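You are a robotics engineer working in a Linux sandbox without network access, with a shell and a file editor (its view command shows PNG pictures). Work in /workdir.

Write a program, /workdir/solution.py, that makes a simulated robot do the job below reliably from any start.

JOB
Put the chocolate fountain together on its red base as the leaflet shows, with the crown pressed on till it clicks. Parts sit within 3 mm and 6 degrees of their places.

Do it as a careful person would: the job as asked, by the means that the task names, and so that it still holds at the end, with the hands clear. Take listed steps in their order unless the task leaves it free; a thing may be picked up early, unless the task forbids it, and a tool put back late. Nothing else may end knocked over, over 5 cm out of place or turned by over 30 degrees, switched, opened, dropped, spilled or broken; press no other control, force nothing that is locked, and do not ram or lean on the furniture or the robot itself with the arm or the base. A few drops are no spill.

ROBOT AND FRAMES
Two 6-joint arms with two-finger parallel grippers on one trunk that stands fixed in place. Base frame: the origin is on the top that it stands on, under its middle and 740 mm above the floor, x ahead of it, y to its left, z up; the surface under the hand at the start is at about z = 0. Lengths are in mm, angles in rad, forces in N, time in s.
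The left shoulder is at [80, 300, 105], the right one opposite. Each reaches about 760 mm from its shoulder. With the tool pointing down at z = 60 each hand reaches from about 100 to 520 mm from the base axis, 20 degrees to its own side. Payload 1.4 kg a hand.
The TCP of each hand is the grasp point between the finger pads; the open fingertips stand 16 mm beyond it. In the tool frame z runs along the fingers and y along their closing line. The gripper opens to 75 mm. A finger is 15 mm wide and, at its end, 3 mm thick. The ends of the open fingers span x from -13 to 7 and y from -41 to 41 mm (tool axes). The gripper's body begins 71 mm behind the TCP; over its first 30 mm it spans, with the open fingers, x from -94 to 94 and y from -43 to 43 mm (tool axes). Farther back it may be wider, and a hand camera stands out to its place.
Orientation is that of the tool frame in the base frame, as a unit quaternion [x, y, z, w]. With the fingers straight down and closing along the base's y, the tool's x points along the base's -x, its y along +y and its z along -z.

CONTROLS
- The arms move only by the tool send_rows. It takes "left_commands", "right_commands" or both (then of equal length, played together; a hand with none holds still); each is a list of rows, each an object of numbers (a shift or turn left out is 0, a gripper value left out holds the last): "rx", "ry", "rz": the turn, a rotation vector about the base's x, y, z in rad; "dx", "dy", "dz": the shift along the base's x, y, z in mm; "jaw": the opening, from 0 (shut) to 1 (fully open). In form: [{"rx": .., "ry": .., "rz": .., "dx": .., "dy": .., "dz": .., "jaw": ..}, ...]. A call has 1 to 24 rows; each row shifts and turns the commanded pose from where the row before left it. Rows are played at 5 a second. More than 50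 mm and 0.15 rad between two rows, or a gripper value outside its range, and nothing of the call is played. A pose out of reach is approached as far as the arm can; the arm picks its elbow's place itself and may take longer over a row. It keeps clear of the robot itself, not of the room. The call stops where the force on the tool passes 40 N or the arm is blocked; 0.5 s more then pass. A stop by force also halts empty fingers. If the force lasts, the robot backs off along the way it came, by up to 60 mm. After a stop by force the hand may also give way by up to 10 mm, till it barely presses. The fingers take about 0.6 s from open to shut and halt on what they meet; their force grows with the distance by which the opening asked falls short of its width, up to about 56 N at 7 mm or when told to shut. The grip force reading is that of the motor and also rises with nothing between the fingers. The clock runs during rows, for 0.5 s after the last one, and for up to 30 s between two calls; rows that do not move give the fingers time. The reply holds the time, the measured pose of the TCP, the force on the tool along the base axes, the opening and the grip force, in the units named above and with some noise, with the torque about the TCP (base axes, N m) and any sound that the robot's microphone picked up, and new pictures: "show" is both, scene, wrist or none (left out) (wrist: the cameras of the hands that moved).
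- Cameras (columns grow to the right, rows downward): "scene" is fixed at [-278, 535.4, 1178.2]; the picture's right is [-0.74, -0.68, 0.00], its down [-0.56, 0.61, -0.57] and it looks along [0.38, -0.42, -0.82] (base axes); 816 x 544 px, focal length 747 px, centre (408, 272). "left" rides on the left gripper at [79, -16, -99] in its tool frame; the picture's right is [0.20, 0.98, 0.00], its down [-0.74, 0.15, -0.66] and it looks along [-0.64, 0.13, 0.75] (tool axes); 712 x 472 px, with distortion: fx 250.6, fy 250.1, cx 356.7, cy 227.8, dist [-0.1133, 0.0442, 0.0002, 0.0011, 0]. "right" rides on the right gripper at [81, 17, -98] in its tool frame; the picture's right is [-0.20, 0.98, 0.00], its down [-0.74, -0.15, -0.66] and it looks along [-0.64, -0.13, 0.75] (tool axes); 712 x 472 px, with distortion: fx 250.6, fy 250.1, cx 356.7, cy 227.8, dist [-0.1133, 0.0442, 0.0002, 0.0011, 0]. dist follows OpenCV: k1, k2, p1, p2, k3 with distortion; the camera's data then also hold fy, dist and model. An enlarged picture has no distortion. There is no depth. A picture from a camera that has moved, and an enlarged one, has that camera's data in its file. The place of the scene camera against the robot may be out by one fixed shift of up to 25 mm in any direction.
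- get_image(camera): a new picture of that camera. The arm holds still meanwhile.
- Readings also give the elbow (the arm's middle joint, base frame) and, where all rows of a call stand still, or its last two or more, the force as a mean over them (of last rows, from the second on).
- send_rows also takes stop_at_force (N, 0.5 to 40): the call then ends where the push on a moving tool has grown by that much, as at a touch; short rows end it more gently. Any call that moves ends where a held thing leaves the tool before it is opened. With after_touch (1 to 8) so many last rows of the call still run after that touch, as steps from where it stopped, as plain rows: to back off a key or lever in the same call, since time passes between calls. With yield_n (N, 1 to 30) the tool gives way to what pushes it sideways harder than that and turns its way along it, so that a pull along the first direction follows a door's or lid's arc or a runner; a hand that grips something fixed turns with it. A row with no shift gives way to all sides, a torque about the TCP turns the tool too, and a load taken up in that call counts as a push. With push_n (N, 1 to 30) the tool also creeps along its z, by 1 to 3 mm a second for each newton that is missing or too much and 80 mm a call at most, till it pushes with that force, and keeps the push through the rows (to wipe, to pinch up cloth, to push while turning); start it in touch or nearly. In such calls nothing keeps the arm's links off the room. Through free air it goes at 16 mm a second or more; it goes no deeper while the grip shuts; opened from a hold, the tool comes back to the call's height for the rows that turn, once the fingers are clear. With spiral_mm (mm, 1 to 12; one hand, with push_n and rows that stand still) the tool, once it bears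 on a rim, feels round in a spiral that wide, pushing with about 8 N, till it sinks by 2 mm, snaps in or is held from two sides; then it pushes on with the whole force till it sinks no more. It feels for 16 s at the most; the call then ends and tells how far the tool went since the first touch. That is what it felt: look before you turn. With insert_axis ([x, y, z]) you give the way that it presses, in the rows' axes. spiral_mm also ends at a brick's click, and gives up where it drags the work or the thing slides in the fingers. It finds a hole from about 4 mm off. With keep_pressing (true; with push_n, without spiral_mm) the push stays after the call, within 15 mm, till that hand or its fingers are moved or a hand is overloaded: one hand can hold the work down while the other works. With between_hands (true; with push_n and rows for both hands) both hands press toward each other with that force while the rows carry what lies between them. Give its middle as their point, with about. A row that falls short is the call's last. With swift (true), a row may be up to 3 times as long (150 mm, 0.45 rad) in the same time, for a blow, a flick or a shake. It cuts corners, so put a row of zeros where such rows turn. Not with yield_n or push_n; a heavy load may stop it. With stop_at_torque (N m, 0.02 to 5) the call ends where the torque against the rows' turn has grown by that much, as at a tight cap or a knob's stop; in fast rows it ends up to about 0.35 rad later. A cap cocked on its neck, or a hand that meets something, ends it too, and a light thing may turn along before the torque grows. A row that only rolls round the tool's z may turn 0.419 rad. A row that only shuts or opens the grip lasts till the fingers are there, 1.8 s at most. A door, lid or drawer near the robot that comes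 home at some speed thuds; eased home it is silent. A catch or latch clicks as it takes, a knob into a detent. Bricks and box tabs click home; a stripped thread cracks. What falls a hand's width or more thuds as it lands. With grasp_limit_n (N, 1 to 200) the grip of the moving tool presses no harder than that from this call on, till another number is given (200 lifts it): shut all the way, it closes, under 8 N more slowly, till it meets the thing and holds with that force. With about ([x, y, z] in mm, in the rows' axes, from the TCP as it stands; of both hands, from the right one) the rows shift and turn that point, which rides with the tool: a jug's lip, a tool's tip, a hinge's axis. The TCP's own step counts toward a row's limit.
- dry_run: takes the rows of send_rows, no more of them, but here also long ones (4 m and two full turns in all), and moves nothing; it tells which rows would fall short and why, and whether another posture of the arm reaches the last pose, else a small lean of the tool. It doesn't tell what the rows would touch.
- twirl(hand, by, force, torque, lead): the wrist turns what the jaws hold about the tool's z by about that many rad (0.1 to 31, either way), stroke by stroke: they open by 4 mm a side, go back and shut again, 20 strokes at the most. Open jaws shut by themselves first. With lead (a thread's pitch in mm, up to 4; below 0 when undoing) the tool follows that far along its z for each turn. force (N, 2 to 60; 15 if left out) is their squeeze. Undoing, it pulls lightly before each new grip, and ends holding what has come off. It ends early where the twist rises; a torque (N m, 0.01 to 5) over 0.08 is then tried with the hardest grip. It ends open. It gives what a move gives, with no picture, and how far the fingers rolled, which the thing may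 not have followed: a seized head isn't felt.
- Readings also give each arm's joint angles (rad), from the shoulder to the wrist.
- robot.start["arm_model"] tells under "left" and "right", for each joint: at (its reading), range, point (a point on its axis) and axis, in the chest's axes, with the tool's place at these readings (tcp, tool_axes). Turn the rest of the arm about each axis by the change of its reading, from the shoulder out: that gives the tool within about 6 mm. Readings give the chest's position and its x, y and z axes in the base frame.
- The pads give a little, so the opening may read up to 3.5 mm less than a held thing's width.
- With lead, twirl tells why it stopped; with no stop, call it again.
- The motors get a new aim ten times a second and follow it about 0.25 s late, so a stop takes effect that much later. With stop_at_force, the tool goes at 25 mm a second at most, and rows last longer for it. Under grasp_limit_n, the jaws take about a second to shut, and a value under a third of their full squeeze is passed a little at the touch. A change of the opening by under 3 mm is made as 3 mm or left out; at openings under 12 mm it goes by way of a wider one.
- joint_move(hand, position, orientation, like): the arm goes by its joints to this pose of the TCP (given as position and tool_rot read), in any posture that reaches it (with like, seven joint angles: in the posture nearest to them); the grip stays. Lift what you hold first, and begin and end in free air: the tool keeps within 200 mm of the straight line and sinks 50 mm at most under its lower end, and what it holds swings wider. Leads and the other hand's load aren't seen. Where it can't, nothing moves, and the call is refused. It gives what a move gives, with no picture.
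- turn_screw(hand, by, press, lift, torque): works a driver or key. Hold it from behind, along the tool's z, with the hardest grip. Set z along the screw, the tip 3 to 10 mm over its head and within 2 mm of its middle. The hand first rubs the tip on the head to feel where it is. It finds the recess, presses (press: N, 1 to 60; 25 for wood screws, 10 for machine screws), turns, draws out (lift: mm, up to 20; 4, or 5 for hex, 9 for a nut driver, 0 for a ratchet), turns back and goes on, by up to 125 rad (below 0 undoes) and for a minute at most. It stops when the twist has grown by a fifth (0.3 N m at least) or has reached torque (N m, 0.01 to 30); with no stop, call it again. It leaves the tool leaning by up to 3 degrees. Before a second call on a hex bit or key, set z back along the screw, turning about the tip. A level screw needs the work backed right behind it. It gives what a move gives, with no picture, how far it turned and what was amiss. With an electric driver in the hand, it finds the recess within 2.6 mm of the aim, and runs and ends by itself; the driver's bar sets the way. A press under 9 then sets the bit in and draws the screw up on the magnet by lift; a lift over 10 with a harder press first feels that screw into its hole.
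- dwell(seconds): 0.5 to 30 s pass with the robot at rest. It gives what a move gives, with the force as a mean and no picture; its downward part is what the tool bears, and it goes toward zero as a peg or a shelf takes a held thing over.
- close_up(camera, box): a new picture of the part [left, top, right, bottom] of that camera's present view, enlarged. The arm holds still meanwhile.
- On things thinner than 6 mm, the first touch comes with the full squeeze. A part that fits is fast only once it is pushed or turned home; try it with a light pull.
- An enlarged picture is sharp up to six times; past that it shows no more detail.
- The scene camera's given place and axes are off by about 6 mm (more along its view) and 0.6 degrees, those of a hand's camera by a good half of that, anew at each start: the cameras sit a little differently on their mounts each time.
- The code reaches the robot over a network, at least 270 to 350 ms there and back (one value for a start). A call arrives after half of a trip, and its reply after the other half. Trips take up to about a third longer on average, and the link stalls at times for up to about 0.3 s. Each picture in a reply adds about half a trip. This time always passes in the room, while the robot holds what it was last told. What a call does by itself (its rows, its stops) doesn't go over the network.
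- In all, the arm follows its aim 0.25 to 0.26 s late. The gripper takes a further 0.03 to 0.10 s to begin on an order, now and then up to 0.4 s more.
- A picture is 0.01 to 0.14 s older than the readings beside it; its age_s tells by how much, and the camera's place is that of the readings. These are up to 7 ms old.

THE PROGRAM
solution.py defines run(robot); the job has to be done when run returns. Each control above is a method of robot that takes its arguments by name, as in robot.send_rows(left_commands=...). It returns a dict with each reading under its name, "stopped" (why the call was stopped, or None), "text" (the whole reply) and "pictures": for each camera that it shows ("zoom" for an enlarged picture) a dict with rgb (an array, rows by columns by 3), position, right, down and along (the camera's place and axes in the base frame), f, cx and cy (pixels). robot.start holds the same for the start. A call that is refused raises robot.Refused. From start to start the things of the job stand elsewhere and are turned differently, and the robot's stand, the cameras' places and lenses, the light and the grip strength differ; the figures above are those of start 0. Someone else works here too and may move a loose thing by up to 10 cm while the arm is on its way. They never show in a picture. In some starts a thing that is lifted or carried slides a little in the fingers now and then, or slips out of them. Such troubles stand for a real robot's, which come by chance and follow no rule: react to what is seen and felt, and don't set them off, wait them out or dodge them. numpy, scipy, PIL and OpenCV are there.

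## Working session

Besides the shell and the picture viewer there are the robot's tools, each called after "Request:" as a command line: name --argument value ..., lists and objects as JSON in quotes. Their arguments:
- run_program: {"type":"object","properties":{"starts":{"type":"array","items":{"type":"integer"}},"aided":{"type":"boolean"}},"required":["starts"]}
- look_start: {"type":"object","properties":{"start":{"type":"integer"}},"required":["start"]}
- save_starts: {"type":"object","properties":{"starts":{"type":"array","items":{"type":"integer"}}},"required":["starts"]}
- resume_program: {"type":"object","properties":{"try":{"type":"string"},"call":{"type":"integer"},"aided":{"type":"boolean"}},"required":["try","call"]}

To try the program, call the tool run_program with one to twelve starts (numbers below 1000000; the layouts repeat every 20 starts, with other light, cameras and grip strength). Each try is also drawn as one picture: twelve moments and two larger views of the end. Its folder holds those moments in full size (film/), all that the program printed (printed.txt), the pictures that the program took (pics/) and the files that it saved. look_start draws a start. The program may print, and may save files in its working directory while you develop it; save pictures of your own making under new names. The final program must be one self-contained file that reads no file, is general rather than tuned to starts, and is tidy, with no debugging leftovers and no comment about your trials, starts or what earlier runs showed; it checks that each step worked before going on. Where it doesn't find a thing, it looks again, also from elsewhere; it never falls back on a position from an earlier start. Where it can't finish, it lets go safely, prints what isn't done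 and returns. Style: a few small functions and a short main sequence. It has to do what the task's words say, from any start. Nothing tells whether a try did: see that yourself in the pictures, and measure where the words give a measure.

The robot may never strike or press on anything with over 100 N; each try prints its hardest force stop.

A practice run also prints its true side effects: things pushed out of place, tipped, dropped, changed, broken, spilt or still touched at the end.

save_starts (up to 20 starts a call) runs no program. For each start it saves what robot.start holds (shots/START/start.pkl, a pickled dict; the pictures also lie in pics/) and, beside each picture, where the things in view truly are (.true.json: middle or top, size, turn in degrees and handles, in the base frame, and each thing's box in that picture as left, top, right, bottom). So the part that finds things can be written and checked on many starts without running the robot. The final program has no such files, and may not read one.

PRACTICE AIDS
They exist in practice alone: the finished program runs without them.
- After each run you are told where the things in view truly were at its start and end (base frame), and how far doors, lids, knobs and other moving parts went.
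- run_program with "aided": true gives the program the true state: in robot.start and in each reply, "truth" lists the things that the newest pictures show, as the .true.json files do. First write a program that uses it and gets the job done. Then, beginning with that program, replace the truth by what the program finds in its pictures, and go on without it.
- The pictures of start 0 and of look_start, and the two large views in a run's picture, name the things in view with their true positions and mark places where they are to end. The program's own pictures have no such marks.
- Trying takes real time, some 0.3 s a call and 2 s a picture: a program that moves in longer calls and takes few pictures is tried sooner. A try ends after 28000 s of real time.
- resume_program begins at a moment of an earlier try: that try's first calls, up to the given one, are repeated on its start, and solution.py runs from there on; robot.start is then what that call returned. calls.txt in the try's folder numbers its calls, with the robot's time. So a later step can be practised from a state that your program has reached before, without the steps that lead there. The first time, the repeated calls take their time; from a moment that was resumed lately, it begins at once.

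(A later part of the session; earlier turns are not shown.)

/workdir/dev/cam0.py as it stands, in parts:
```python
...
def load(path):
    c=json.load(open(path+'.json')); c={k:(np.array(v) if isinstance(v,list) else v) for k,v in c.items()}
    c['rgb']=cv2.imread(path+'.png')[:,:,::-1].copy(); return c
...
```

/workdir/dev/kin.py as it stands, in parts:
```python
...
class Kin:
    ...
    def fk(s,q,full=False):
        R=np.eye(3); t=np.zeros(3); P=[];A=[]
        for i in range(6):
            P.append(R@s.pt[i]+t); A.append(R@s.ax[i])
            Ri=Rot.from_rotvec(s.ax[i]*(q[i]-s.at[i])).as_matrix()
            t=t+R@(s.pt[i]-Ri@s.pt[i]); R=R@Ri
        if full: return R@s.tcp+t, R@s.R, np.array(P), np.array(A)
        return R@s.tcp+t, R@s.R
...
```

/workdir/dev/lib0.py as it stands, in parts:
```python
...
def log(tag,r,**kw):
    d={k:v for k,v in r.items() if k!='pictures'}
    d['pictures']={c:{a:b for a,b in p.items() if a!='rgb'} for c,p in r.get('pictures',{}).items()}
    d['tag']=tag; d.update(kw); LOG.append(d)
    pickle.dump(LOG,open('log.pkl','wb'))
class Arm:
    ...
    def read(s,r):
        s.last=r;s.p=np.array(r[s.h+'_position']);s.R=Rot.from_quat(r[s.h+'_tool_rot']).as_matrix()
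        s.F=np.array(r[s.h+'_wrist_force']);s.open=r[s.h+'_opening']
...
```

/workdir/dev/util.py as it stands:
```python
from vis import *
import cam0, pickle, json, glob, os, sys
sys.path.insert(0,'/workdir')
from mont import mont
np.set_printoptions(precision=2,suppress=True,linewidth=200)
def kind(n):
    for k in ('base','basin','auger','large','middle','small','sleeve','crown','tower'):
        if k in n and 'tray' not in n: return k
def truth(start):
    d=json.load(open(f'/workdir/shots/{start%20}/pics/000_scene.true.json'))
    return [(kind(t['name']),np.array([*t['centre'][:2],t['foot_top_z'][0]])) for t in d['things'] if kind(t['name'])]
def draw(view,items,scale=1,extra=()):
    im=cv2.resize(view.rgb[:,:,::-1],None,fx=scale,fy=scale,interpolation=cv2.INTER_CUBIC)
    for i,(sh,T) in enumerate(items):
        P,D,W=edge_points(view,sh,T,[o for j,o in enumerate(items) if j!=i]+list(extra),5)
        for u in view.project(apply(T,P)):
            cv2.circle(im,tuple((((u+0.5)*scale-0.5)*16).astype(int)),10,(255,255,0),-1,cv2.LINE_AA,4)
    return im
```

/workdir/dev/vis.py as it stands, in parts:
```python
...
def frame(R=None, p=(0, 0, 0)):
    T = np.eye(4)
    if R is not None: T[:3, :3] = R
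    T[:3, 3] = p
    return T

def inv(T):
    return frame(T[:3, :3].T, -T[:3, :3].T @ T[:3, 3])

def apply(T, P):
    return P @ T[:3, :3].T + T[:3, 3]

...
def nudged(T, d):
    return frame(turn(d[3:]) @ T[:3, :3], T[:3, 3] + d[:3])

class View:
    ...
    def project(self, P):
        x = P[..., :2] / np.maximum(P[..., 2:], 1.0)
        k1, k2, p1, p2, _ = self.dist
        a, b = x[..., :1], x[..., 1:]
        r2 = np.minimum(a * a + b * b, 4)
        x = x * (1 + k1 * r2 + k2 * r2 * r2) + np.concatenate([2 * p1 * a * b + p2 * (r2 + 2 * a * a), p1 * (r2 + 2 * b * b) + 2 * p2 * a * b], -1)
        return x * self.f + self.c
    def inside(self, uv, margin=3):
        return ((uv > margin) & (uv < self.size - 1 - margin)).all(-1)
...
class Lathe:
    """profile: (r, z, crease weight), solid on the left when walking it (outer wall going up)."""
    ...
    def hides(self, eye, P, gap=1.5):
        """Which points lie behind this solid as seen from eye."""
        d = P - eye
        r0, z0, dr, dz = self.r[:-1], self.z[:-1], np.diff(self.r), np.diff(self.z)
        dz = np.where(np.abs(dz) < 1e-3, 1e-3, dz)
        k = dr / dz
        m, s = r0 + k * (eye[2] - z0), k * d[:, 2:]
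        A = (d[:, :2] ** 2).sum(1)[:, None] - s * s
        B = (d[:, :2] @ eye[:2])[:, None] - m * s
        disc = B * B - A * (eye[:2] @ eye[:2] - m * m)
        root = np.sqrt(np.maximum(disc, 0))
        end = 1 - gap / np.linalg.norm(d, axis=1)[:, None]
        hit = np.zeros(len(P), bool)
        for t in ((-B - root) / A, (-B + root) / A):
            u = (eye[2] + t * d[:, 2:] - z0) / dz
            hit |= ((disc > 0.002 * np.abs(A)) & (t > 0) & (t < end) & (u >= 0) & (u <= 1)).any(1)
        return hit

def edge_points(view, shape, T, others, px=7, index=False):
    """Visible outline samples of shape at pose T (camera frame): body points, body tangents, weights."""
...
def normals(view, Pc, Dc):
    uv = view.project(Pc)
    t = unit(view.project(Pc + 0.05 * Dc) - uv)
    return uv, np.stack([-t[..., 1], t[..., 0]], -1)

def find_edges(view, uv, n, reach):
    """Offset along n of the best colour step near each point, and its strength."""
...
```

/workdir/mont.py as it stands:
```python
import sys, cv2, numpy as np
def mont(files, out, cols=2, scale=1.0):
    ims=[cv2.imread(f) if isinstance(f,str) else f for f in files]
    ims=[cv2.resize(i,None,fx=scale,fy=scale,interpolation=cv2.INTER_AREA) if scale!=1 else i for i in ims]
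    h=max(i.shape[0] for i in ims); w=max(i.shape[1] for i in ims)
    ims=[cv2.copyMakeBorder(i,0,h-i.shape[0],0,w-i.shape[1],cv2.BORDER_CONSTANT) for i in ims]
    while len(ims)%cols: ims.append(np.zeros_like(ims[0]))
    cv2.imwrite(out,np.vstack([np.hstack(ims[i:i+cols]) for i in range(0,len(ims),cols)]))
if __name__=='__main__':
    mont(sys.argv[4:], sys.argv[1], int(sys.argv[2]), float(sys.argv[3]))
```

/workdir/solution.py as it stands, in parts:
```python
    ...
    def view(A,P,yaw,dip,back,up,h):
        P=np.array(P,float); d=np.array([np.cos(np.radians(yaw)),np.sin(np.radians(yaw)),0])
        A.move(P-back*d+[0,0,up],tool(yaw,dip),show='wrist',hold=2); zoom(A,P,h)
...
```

View /tmp/a.png

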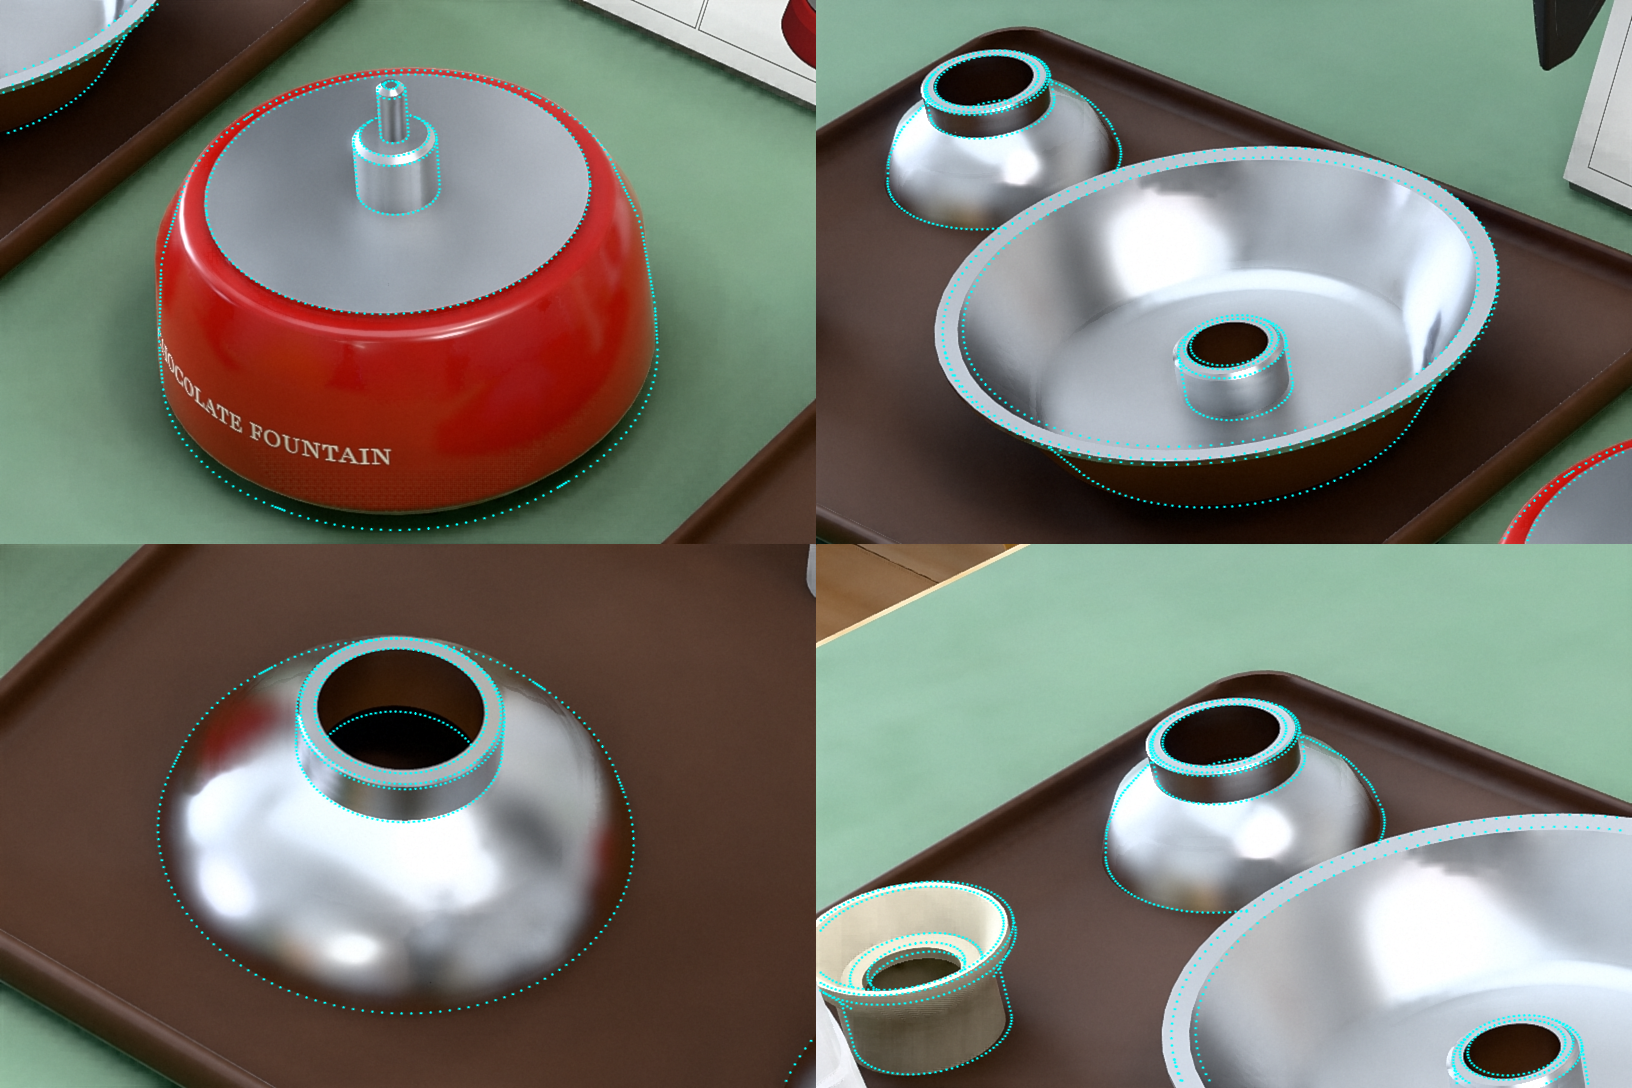

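```bash
cd /workdir/dev; cat >> vis.py <<'EOF'

def edge_field(view, spread):
    """Per direction (8 of them), how much of an edge lies within spread pixels, less what clutter gives anyway."""
    gx, gy = (cv2.Sobel(view.img, -1, *d, scale=1 / 8) for d in ((1, 0), (0, 1)))
    xx, yy, xy = (gx * gx).sum(2), (gy * gy).sum(2), (gx * gy).sum(2)
    mag = np.sqrt(xx + yy)
    ridge = np.clip((mag / (cv2.blur(mag, (7, 7)) + 1.0) - 0.8) * 2, 0, 1) * mag / (mag + 4)
    ang = np.arctan2(2 * xy, xx - yy)
    kernel = cv2.getStructuringElement(cv2.MORPH_ELLIPSE, (2 * spread + 1,) * 2)
    out = []
    for k in range(8):
        e = (ridge * np.clip(np.cos(ang - k * np.pi / 4) * 2 - 0.8, 0, 1)).astype(np.float32)
        e = cv2.GaussianBlur(cv2.dilate(e, kernel), (0, 0), 0.5 + spread / 2)
        out.append(e - 0.7 * cv2.blur(e, (12 * spread + 19,) * 2))
    return np.stack(out, -1)

def field_score(view, field, Pc, Dc, W):
    uv, n = normals(view, Pc, Dc)
    k = np.round(np.arctan2(n[..., 1], n[..., 0]) * 8 / np.pi).astype(int) % 8
    ij = np.clip(np.round(uv), 0, view.size - 1).astype(int)
    return (field[ij[..., 1], ij[..., 0], k] * view.inside(uv)) @ W / max(W.sum(), 1)

def edge_terms(view, T, P, D, W, reach):
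    """Offsets to the picture's edges, their weights, and their change with a camera-frame shift of each point."""
    Pc = apply(T, P)
    uv, n = normals(view, Pc, D @ T[:3, :3].T)
    off, g = find_edges(view, uv, n, reach)
    G = np.stack([((view.project(Pc + 0.05 * e) - uv) * n).sum(1) / 0.05 for e in np.eye(3)], 1)
    return off, W * (g / (g + 5)) ** 2, G, Pc
EOF
cat > ba.py <<'EOF'
from util import *
import importlib, shapes0
run='/workdir/runs/006_start8/'
L=pickle.load(open(run+'log.pkl','rb'))
files=sorted(f[:-4] for f in glob.glob(run+'pics/*.png') if '000_' not in f)
pairs=[(files[i],files[i+1]) for i in range(0,len(files),2)]
ent=[l for l in L if l['pictures'] and 'zoom' not in l['pictures']]
PROF={k:np.array(v,float) for k,v in shapes0.PROF.items()}
if os.path.exists('prof.pkl') and 'fresh' not in sys.argv: PROF=pickle.load(open('prof.pkl','rb'))
P0={k:np.array(v,float) for k,v in shapes0.PROF.items()}
things=[(k,p.astype(float)) for k,p in truth(8)]
class Box:
    def __init__(s,pts):
        from scipy.spatial import ConvexHull
        s.eq=ConvexHull(pts).equations
    def hides(s,eye,P,gap=0):
        a=s.eq[:,:3]@eye+s.eq[:,3]-5; b=(P-eye)@s.eq[:,:3].T
        t=-a/np.where(np.abs(b)<1e-9,1e-9,b)
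        return np.where(b<0,t,0).max(1)<np.where(b>0,t,1).min(1).clip(None,1)
def hand_solids(op):
    out=[Box(np.array([[x,y,z] for x in (10,-94) for y in (-65,65) for z in (-62,-200)]))]
    for s in (-1,1): out.append(Box(np.array([[7,0,16],[-4,0,16],[7,4,16],[7,0,-66],[7,26,-66],[7,26,-50],[-90,0,-60],[-90,26,-60]])*[1,s,1]+[0,s*op/2,0]))
    return out
shots=[]
rng=np.random.default_rng(0)
for (a,b),l in list(zip(pairs,ent))[8:]:
    vs=[View(cam0.load(a)),View(cam0.load(b))]; h=l['hand']
    H=frame(Rot.from_quat(l[h+'_tool_rot']).as_matrix(),l[h+'_position'])
    shots.append(dict(views=vs,C=vs[0].given.copy(),occ=[(s,inv(vs[0].given)@H) for s in hand_solids(75)],H=H,h=h,q=l[h+'_joint angles']))
def items(C): return [(S[k],inv(C)@frame(None,p)) for k,p in things]
S={k:Lathe(v) for k,v in PROF.items()}
if os.path.exists('cams.pkl') and 'fresh' not in sys.argv:
    for s,C in zip(shots,pickle.load(open('cams.pkl','rb'))): s['C']=C
else:
  for s in shots:
    v=s['views'][0]; mu=np.zeros(6); sg=np.r_[[4]*3,[0.05]*3]
    for spread in (4,4,2,2,1,1):
        C=s['C']; it=items(C); F=edge_field(v,spread); Ps=[];Ds=[];Ws=[]
        for i,(sh,T) in enumerate(it):
            P,D,W=edge_points(v,sh,T,[o for j,o in enumerate(it) if j!=i]+s['occ'],8); Ps.append(apply(T,P));Ds.append(D@T[:3,:3].T);Ws.append(W)
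        P,D,W=map(np.concatenate,(Ps,Ds,Ws)); k=rng.permutation(len(P))[:250]; P,D,W=P[k],D[k],W[k]
        d=rng.normal(size=(2500,6))*sg; d[0]=0; R=Rot.from_rotvec(d[:,3:]).as_matrix(); piv=np.array([0,0,130.])
        sc=field_score(v,F,(P-piv)@R.transpose(0,2,1)+piv+d[:,None,:3],D@R.transpose(0,2,1),W)
        b=sc.argmax(); s['C']=C@inv(frame(R[b],piv-R[b]@piv+d[b,:3])); sg=sg*[.7,.7,.7,.5,.5,.5]
    print(sc.max())
off={};n=6*len(shots)
for k in PROF: off[k]=n; n+=2*len(PROF[k])
toff=n; n+=2*len(things)
T0=[p.copy() for k,p in things]
for it_,reach in enumerate([6,4,4,3,3,2.5,2.5,2,2,2,2,2] if 'fresh' in sys.argv else [3,3,2.5,2,2,2,2,2]):
    A=np.zeros((n,n)); B=np.zeros(n); S={k:Lathe(v) for k,v in PROF.items()}; res=[]
    for si,s in enumerate(shots):
        C=s['C']; it=items(C)
        for vi,v in enumerate(s['views']):
            for i,(sh,T) in enumerate(it):
                if T[2,3]<20 or np.linalg.norm(T[:3,3])>420: continue
                P,D,W,I=edge_points(v,sh,T,[o for j,o in enumerate(it) if j!=i]+s['occ'],5,True)
                if len(P)<5: continue
                rr=reach*(1+0.5*vi)
                o,w,G,Pc=edge_terms(v,T,P,D,W,rr); w=w/(1+(o/(0.35*rr))**2)**2
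                Gw=G@C[:3,:3].T; Pw=apply(C,Pc); J=np.zeros((len(P),n))
                J[:,6*si:6*si+3]=-Gw; J[:,6*si+3:6*si+6]=-np.cross(Pw-C[:3,3],Gw)
                J[:,toff+2*i:toff+2*i+2]=Gw[:,:2]
                k=things[i][0]; gr=Gw[:,0]*np.cos(I[:,2])+Gw[:,1]*np.sin(I[:,2]); j=I[:,0].astype(int); r=np.arange(len(P))
                for dj,c in ((0,1-I[:,1]),(1,I[:,1])):
                    J[r,off[k]+2*(j+dj)]+=gr*c; J[r,off[k]+2*(j+dj)+1]+=Gw[:,2]*c
                A+=J.T@(J*w[:,None]); B+=J.T@(w*o); res.append((w*o*o).sum()/w.sum())
    for k in PROF:
        for j in range(len(PROF[k])):
            for c in (0,1):
                m=off[k]+2*j+c; fixed=(c==1 and P0[k][j,1] in (0,P0[k][:,1].max())) or (c==0 and P0[k][j,0]==0) or (c==0 and k in('base','basin','large','middle','small','crown') and P0[k][j,0]==P0[k][:,0].max())
                w=1e4 if fixed or it_<(3 if 'fresh' in sys.argv else 0) else 1.0
                A[m,m]+=w; B[m]+=w*(P0[k][j,c]-PROF[k][j,c])
        for j in range(len(PROF[k])-1):
            for c in (0,1):
                if P0[k][j,c]==P0[k][j+1,c]:
                    e=np.zeros(n); e[off[k]+2*j+c]=1; e[off[k]+2*j+2+c]=-1; A+=1e4*np.outer(e,e); B+=1e4*e*(PROF[k][j+1,c]-PROF[k][j,c])
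    for i,(k,p) in enumerate(things):
        w=10 if k in('basin','small','crown') else 1e4
        for c in (0,1): A[toff+2*i+c,toff+2*i+c]+=w; B[toff+2*i+c]+=w*(T0[i][c]-p[c])
    A+=np.eye(n)*1e-2
    x=np.linalg.solve(A,B)
    for si,s in enumerate(shots): s['C']=nudged(s['C'],x[6*si:6*si+6])
    for k in PROF: PROF[k][:,:2]+=x[off[k]:off[k]+2*len(PROF[k])].reshape(-1,2); PROF[k][P0[k][:,0]==0,0]=0
    for i,(k,p) in enumerate(things): p[:2]+=x[toff+2*i:toff+2*i+2]
    print(reach,np.sqrt(np.mean(res)))
pickle.dump(PROF,open('prof.pkl','wb')); pickle.dump([s['C'] for s in shots],open('cams.pkl','wb'))
for k in PROF: print(k,[(round(float(a),1),round(float(b),1)) for a,b,c in PROF[k]])
for s in shots:
    Ht=s['C']@inv(s['views'][0].given)@s['H']; E=inv(s['H'])@Ht
    print(s['h'],s['H'][:3,3],'dp world',Ht[:3,3]-s['H'][:3,3],'tool',E[:3,3],'rot tool',np.degrees(Rot.from_matrix(E[:3,:3]).as_rotvec()))
S={k:Lathe(v) for k,v in PROF.items()}
mont([draw(s['views'][1],items(s['C']),1,s['occ'])[::-1,::-1].copy() for s in [shots[i] for i in (1,3,5,7,9,11,13,14,17)]],'/tmp/a.png',3,0.85)
EOF
time python3 ba.py fresh 2>&1 | tail -42
```

```text
0.4452154246263937
0.4863879032680816
0.4741399510114223
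6 1.2762051221911364
4 0.8661636760279593
4 0.8248837173238212
3 0.6818810684272124
3 0.6237179467579758
2.5 0.5265426479956055
2.5 0.509576032291583
2 0.429818506232163
2 0.4115937029254679
2 0.40479087711838774
2 0.4009865098795718
2 0.4056228814354095
base [(0.0, 0.0), (69.3, 0.0), (75.0, 5.8), (74.1, 20.0), (72.5, 44.9), (65.2, 64.4), (61.5, 67.9), (56.1, 68.7), (56.1, 69.9), (12.0, 69.9), (12.0, 87.9), (9.9, 89.9), (4.0, 89.9), (4.0, 106.4), (2.4, 108.0), (0.0, 108.0)]
basin [(12.5, -0.0), (58.6, -0.0), (79.6, 34.5), (84.0, 36.0), (84.0, 38.0), (77.1, 38.0), (57.0, 4.0), (50.0, 2.1), (16.7, 2.1), (16.7, 17.9), (15.2, 19.6), (12.2, 19.6), (12.2, 0.0)]
tower [(17.0, -0.0), (21.6, -0.0), (21.6, 63.9), (20.4, 65.0), (16.0, 65.0), (16.0, 187.8), (14.7, 190.0), (12.7, 190.0), (12.7, 66.0)]
sleeve [(17.0, 0.0), (20.4, 0.0), (20.4, 29.3), (19.8, 30.0), (17.0, 30.0), (17.0, 0.0)]
crown [(16.5, -0.0), (20.5, -0.0), (20.5, 16.9), (27.0, 26.0), (27.0, 30.0), (24.8, 30.0), (18.0, 19.4), (12.3, 19.4), (12.3, 17.7), (16.5, 17.7), (16.5, 0.0)]
auger [(4.5, 0.0), (9.8, 0.0), (9.8, 21.0), (4.4, 21.0), (4.4, 165.0), (0.0, 165.0)]
large [(17.0, 16.0), (56.0, -0.0), (58.0, -0.0), (54.3, 5.8), (48.0, 13.2), (35.7, 19.5), (20.5, 24.0), (20.5, 33.4), (20.0, 34.0), (16.5, 34.0), (16.5, 17.7), (18.0, 17.7)]
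middle [(17.0, 16.0), (46.0, 0.0), (48.0, 0.0), (46.0, 5.4), (40.1, 13.7), (33.2, 18.9), (20.5, 24.0), (20.5, 33.4), (20.0, 34.0), (16.4, 34.0), (16.4, 16.1), (18.0, 16.1)]
small [(17.0, 16.0), (37.4, 0.0), (39.0, 0.0), (37.1, 5.7), (32.1, 16.8), (29.0, 19.0), (20.5, 24.1), (20.5, 33.4), (20.0, 34.0), (16.3, 34.0), (16.3, 17.9), (18.0, 17.9)]
right [ 257.4 -253.   151.8] dp world [-12.43  -2.77   5.23] tool [  8.34   1.78 -10.8 ] rot tool [1.45 0.69 2.61]
right [ 257.9 -253.7   92.8] dp world [-12.55  -7.1    0.44] tool [  9.71   3.65 -10.03] rot tool [0.94 1.54 2.84]
right [ 247.6 -107.    91.9] dp world [-9.23 -9.28  1.81] tool [  8.06   0.09 -10.47] rot tool [1.51 0.59 2.57]
right [ 239.9 -125.6   67. ] dp world [ -9.02 -10.63  -0.22] tool [  9.21   1.08 -10.41] rot tool [1.39 0.86 2.68]
right [ 362.4 -213.3  107.7] dp world [-12.81   3.13   2.4 ] tool [  7.41   3.29 -10.67] rot tool [1.12 0.21 2.26]
right [ 353.2 -281.8   62.6] dp world [-11.05   6.61   0.75] tool [ 7.44  3.69 -9.87] rot tool [ 0.57 -0.25  2.1 ]
right [ 309.8 -171.4  108.2] dp world [-11.91  -4.31  -2.27] tool [ 8.37  0.96 -9.73] rot tool [1.51 0.57 2.72]
right [ 315.5 -106.   111.1] dp world [-11.04  -6.92  -3.56] tool [  8.88   0.49 -10.16] rot tool [1.58 0.59 2.75]
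right [ 318.1 -102.8  241.4] dp world [-3.12  0.61 -9.15] tool [9.27 2.22 1.75] rot tool [-0.63 -3.49 -0.7 ]
right [228.6  -5.4 152.9] dp world [ -6.68 -13.07  -0.77] tool [  9.14  -0.9  -11.48] rot tool [1.61 0.66 2.58]
left [315.7 331.5 153.2] dp world [-3.27  5.35  1.77] tool [ 1.59  5.58 -2.97] rot tool [-2.17 -1.94  4.37]
left [305.7 331.5 103.4] dp world [-4.45  5.21  3.65] tool [ 0.32  5.57 -5.39] rot tool [-1.95 -2.26  4.32]
left [349.6 491.  119.5] dp world [-9.6   4.01  3.77] tool [ 2.32  7.75 -7.56] rot tool [-1.77 -1.44  4.78]
left [349.5 492.9  91.8] dp world [-9.18  4.62  3.74] tool [ 2.06  6.91 -8.22] rot tool [-2.39 -1.17  4.91]
left [244.4 480.5  92. ] dp world [-10.98   1.83   4.05] tool [ 0.51  9.99 -6.35] rot tool [-1.57 -2.05  3.57]
left [233.4 459.7  49.1] dp world [-10.13   0.36   4.18] tool [-0.43  9.29 -5.81] rot tool [-0.7  -2.04  3.07]
left [265.7 118.7 143.8] dp world [-0.35  0.21  4.99] tool [-3.19 -0.08 -3.85] rot tool [-2.05 -2.2   4.19]
left [265.2 118.3 117. ] dp world [-1.38  0.63  5.95] tool [-3.97 -0.48 -4.66] rot tool [-1.86 -2.23  4.28]
real	0m21.447s
user	0m35.070s
sys	0m1.174s
```

View /tmp/a.png

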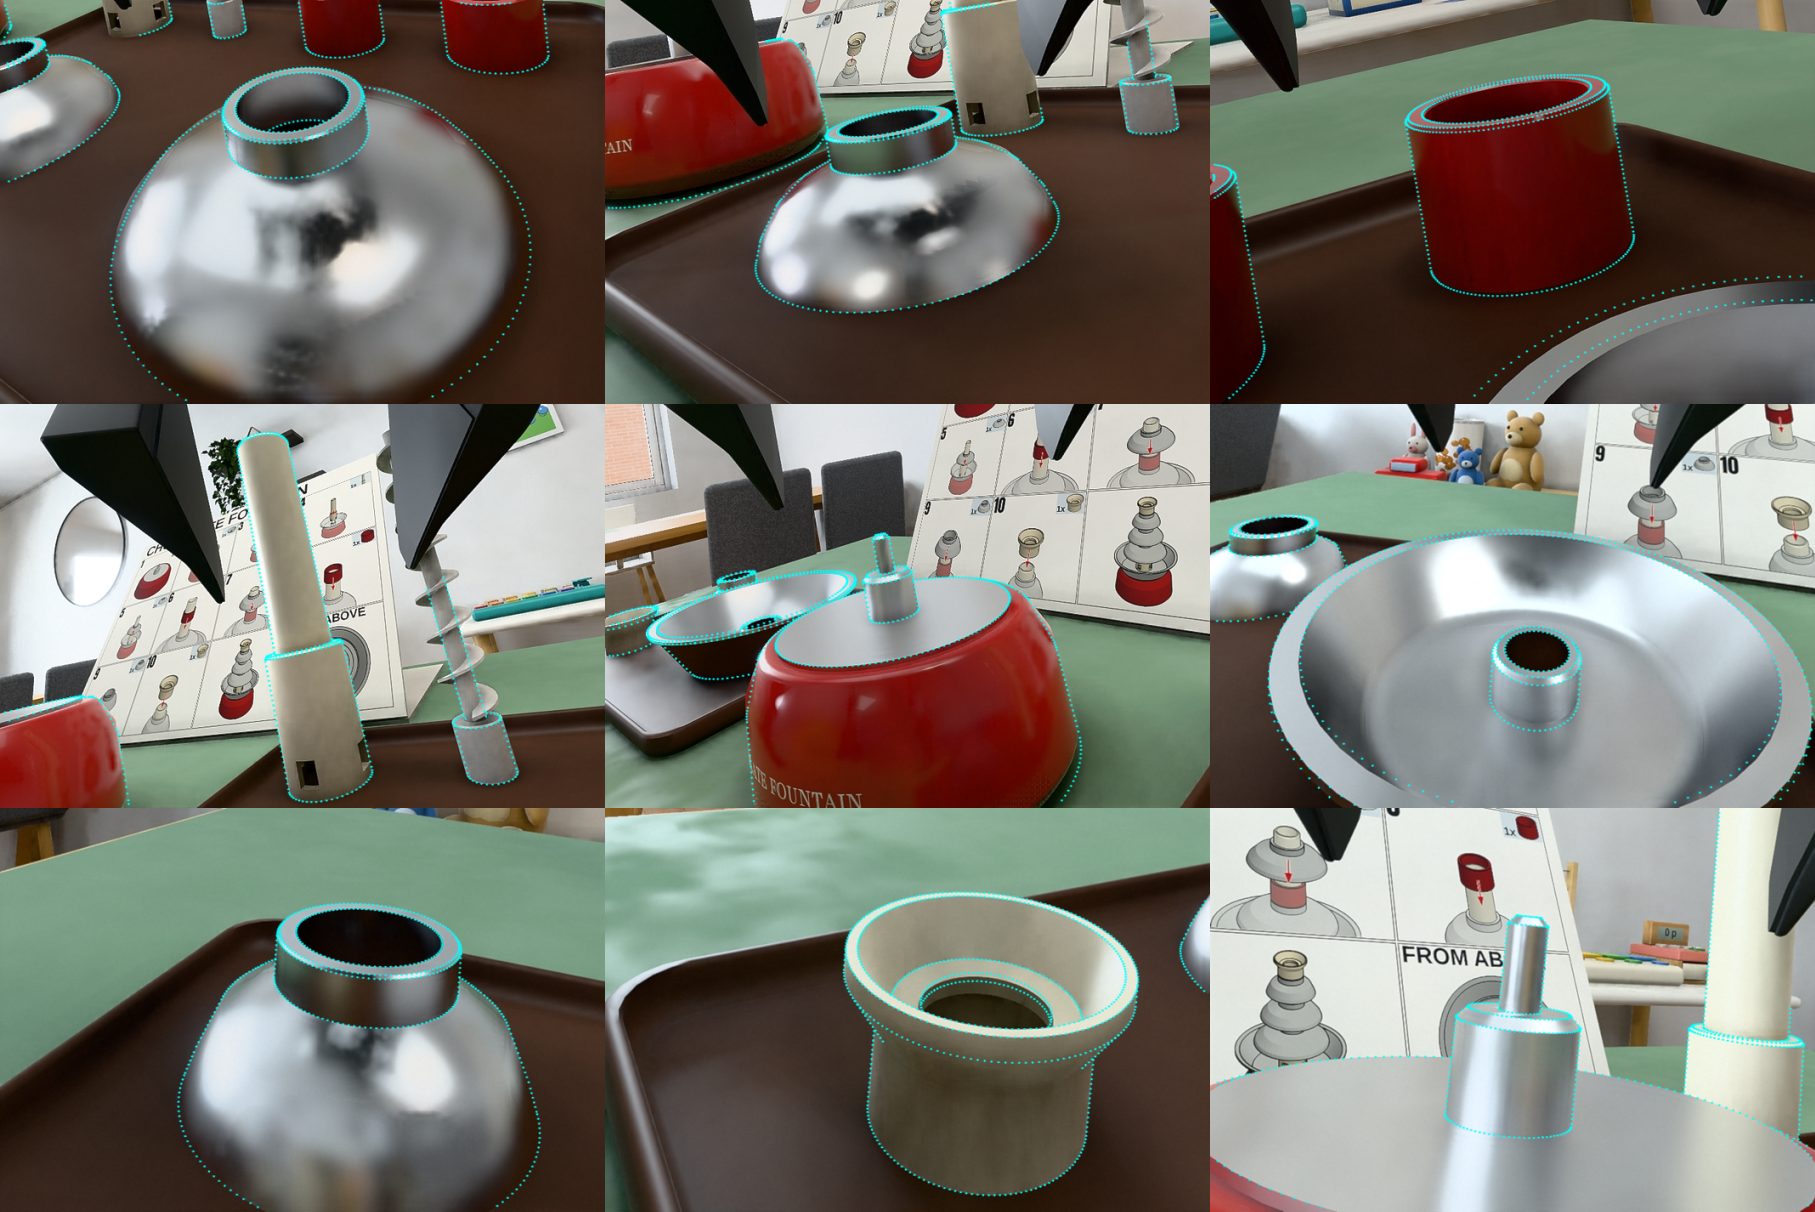

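```bash
cd /workdir/dev; python3 - <<'EOF'
import re
s=open('vis.py').read()
a=s.index("        d = P - eye\n        r0, z0"); b=s.index("        return hit")
s=s[:a]+'''        d = P - eye
        r0, z0, dr, dz = self.r[:-1], self.z[:-1], np.diff(self.r), np.diff(self.z)
        m, s = r0 * dz + dr * (eye[2] - z0), dr * d[:, 2:]
        A = (d[:, :2] ** 2).sum(1)[:, None] * dz * dz - s * s + 1e-12
        B = (d[:, :2] @ eye[:2])[:, None] * dz * dz - m * s
        disc = B * B - A * (eye[:2] @ eye[:2] * dz * dz - m * m)
        root = np.sqrt(np.maximum(disc, 0))
        end = 1 - gap / np.linalg.norm(d, axis=1)[:, None]
        hit = np.zeros(len(P), bool)
        for t in ((-B - root) / A, (-B + root) / A):
            x, y, z = (eye[k] + t * d[:, k:k + 1] for k in range(3))
            u = ((np.hypot(x, y) - r0) * dr + (z - z0) * dz) / (dr * dr + dz * dz)
            hit |= (((disc > 0) | (dz == 0)) & (t > 0) & (t < end) & (u >= 0) & (u <= 1)).any(1)
'''+s[b:]
open('vis.py','w').write(s)
s=open('ba.py').read()
s=s.replace("S={k:Lathe(v) for k,v in PROF.items()}","S={k:Lathe(np.round(v,1) if 0 else flat(v)) for k,v in PROF.items()}").replace("class Box:","def flat(v):\n    v=v.copy()\n    for j in range(len(v)-1):\n        if abs(v[j+1,1]-v[j,1])<0.05: v[j+1,1]=v[j,1]\n    return v\nclass Box:")
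s=s.replace("pickle.dump(PROF,","pickle.dump([{k:v for k,v in s.items() if k not in('views','occ')}|{'given':s['views'][0].given} for s in shots],open('shots.pkl','wb')); pickle.dump(PROF,")
s=s.replace("shots=[]\n","shots=[]\n").replace("    for si,s in enumerate(shots):\n        C=s['C']","    for si,s in enumerate(shots):\n        if si==8: continue\n        C=s['C']")
open('ba.py','w').write(s)
EOF
python3 ba.py 2>&1 | sed -n 8,17p
cat > joff.py <<'EOF'
from util import *
from kin import Kin
from scipy.optimize import least_squares
st=pickle.load(open('../shots/8/start.pkl','rb'))
sh=pickle.load(open('shots.pkl','rb')); del sh[8]
for h in ('right','left'):
    K=Kin(st['arm_model'][h]); ss=[s for s in sh if s['h']==h]
    def pred(s,x):
        q=np.array(s['q'])[[0,1,3,4,5,6]]; p0,R0=K.fk(q); p1,R1=K.fk(q+x[:6])
        return frame(R1,p1)@inv(frame(R0,p0))@s['H']@nudged(np.eye(4),x[6:12])@inv(s['H'])@s['given']
    def res(x,show=False):
        out=[]
        for s in ss:
            Mi=inv(s['given'])@s['H']; E=inv(pred(s,x)@Mi)@s['C']@Mi
            e=np.r_[E[:3,3],np.degrees(Rot.from_matrix(E[:3,:3]).as_rotvec())]; out.append(e/[1,1,1,.3,.3,.3])
            if show: print('  ',e, np.linalg.norm(K.fk(np.array(s['q'])[[0,1,3,4,5,6]])[0]-s['H'][:3,3]).round(2))
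        return np.r_[np.concatenate(out),x[:6]/0.05,x[6:9]/3,x[9:]/0.006]
    r=least_squares(res,np.zeros(12)); print(h,np.degrees(r.x[:6]),r.x[6:9],np.degrees(r.x[9:])); res(r.x,True)
EOF
python3 joff.py; python3 - <<'EOF'
from util import *
g=lambda f:(255*(cv2.imread('../runs/006_start8/pics/'+f)/255.)**0.55).astype(np.uint8)
mont([g('006_zoom.png'),g('019_zoom.png')],'/tmp/a.png',2)
EOF
```

```text
2 0.3974338873769736
base [(0.0, 0.0), (69.7, 0.0), (75.0, 5.7), (74.4, 20.0), (72.4, 45.4), (65.5, 63.8), (62.3, 67.6), (56.1, 68.9), (56.1, 69.9), (12.0, 69.9), (12.0, 87.9), (9.9, 90.0), (4.0, 90.0), (4.0, 106.4), (2.5, 108.0), (0.0, 108.0)]
basin [(12.5, -0.0), (58.2, -0.0), (79.8, 34.5), (84.0, 37.8), (84.0, 38.0), (76.9, 38.0), (57.0, 4.0), (50.0, 2.1), (16.7, 2.1), (16.7, 17.7), (15.3, 19.4), (12.2, 19.4), (12.2, 0.0)]
tower [(17.0, -0.0), (21.6, -0.0), (21.6, 63.9), (20.4, 65.0), (16.0, 65.0), (16.0, 188.0), (14.7, 190.0), (12.7, 190.0), (12.7, 66.0)]
sleeve [(17.0, -0.0), (20.5, -0.0), (20.5, 29.3), (19.8, 30.0), (17.0, 30.0), (17.0, 0.0)]
crown [(16.5, -0.0), (20.5, -0.0), (20.5, 17.0), (27.0, 26.0), (27.0, 30.0), (24.8, 30.0), (19.3, 18.5), (12.7, 18.5), (12.7, 18.5), (16.5, 18.5), (16.5, 0.0)]
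auger [(4.5, 0.0), (10.4, 0.0), (10.4, 21.4), (4.4, 21.4), (4.4, 165.0), (0.0, 165.0)]
large [(17.0, 16.0), (56.0, -0.0), (58.0, -0.0), (55.1, 5.8), (49.2, 12.4), (35.5, 19.0), (20.5, 23.8), (20.5, 33.3), (20.0, 34.0), (16.5, 34.0), (16.5, 18.0), (18.0, 18.0)]
middle [(17.0, 16.0), (46.0, 0.0), (48.0, 0.0), (46.0, 5.7), (39.7, 14.3), (32.8, 19.0), (20.5, 24.0), (20.5, 33.4), (20.0, 34.0), (16.4, 34.0), (16.4, 16.1), (18.0, 16.1)]
small [(17.0, 16.0), (37.2, 0.0), (39.0, 0.0), (37.1, 5.7), (32.1, 16.9), (28.2, 19.5), (20.5, 24.1), (20.5, 33.4), (20.1, 34.0), (16.4, 34.0), (16.4, 17.9), (18.0, 17.9)]
right [ 0.41 -0.15  0.01  0.47  1.7   2.87] [ 6.97  1.56 -9.76] [0.   0.18 0.03]
   [-0.6   0.56 -0.35 -0.04 -0.08  0.02] 0.38
   [-0.52  0.7   0.63  0.03 -0.02 -0.03] 0.27
   [-0.23 -1.34 -0.   -0.03  0.08  0.02] 0.39
   [ 0.26 -0.52  0.1   0.09  0.09  0.  ] 0.58
   [-0.01  2.44 -0.95  0.03  0.48 -0.22] 0.43
   [-0.13  2.42 -1.05 -0.75 -0.86  0.21] 0.6
   [ 0.29 -0.23  0.72  0.2   0.15  0.05] 0.29
   [ 0.85 -1.12  0.48  0.2   0.13  0.07] 0.26
   [ 0.87 -2.73 -0.67  0.27  0.17 -0.11] 0.23
left [ 0.09 -1.65  2.1  -2.41  1.68 -4.12] [-0.69 -1.6  -6.09] [-0.19 -0.08  0.06]
   [ 2.07 -0.63  1.22 -0.25 -0.14  0.06] 0.31
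   [-0.12 -0.29 -0.93 -0.06 -0.4   0.01] 0.22
   [2.6  2.11 0.01 0.3  0.23 0.27] 0.32
   [ 1.7   1.94  0.18 -0.09  0.11  0.06] 0.77
   [ 1.14  4.34 -1.63 -0.05  0.19 -0.28] 0.24
   [ 0.49  4.   -1.51  0.33  0.29 -0.26] 0.78
   [-3.36 -5.65  1.1  -0.26 -0.15  0.06] 0.52
   [-4.59 -5.99  0.89 -0.07 -0.19  0.12] 0.19
```

View /tmp/a.png

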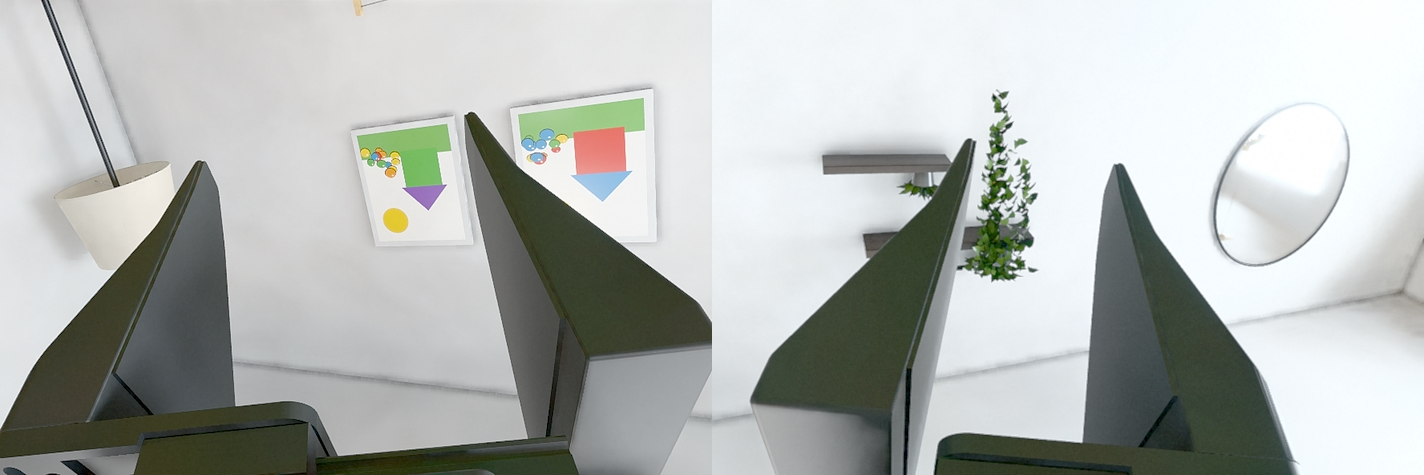

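```bash
cd /workdir/dev; python3 - <<'EOF'
s=open('joff.py').read()
s=s.replace("return frame(R1,p1)@inv","return frame(R1,p1+x[12:15])@inv").replace("x[9:]/0.006]","x[9:12]/0.006,x[12:]/10]").replace("np.zeros(12)","np.zeros(15)").replace("np.degrees(r.x[9:]))","np.degrees(r.x[9:12]),r.x[12:])")
exec(s)
EOF
```

```text
right [ 0.61 -0.88  0.77  0.53  1.86  3.01] [  7.85   1.7  -10.52] [0.   0.1  0.03] [4.35 1.56 2.24]
   [-0.12 -0.42 -0.2  -0.08 -0.11  0.06] 0.38
   [ 0.09 -0.15 -0.53  0.09 -0.1  -0.06] 0.27
   [-0.28 -0.06  0.15 -0.05  0.08  0.04] 0.39
   [-0.09  0.59 -0.18  0.1   0.05 -0.02] 0.58
   [ 0.31  1.33 -0.18  0.    0.53 -0.19] 0.43
   [-0.24  0.59 -0.29 -0.77 -0.81  0.25] 0.6
   [-0.02 -0.41 -0.25  0.22  0.15  0.03] 0.29
   [ 0.62 -0.62  0.08  0.22  0.12  0.03] 0.26
   [ 0.6  -0.66  0.23  0.28  0.17 -0.12] 0.23
left [ 0.32 -0.62  1.12 -2.79  1.85 -4.01] [ 0.99  0.81 -2.59] [-0.17  0.21  0.05] [-7.35 -3.84  0.71]
   [ 0.44  0.45  1.1  -0.18 -0.11  0.  ] 0.31
   [-0.43  0.54  0.65 -0.03 -0.37 -0.01] 0.22
   [ 0.83 -0.16 -0.04  0.35  0.24  0.22] 0.32
   [ 0.14 -0.32  0.28 -0.01  0.07 -0.04] 0.77
   [ 0.53 -0.09 -0.38 -0.11  0.25 -0.22] 0.24
   [ 0.23 -0.3   0.05  0.2   0.34 -0.12] 0.78
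   [-0.42  0.19 -0.92 -0.26 -0.1   0.06] 0.52
   [-1.19 -0.23 -1.04 -0.09 -0.15  0.15] 0.19
```

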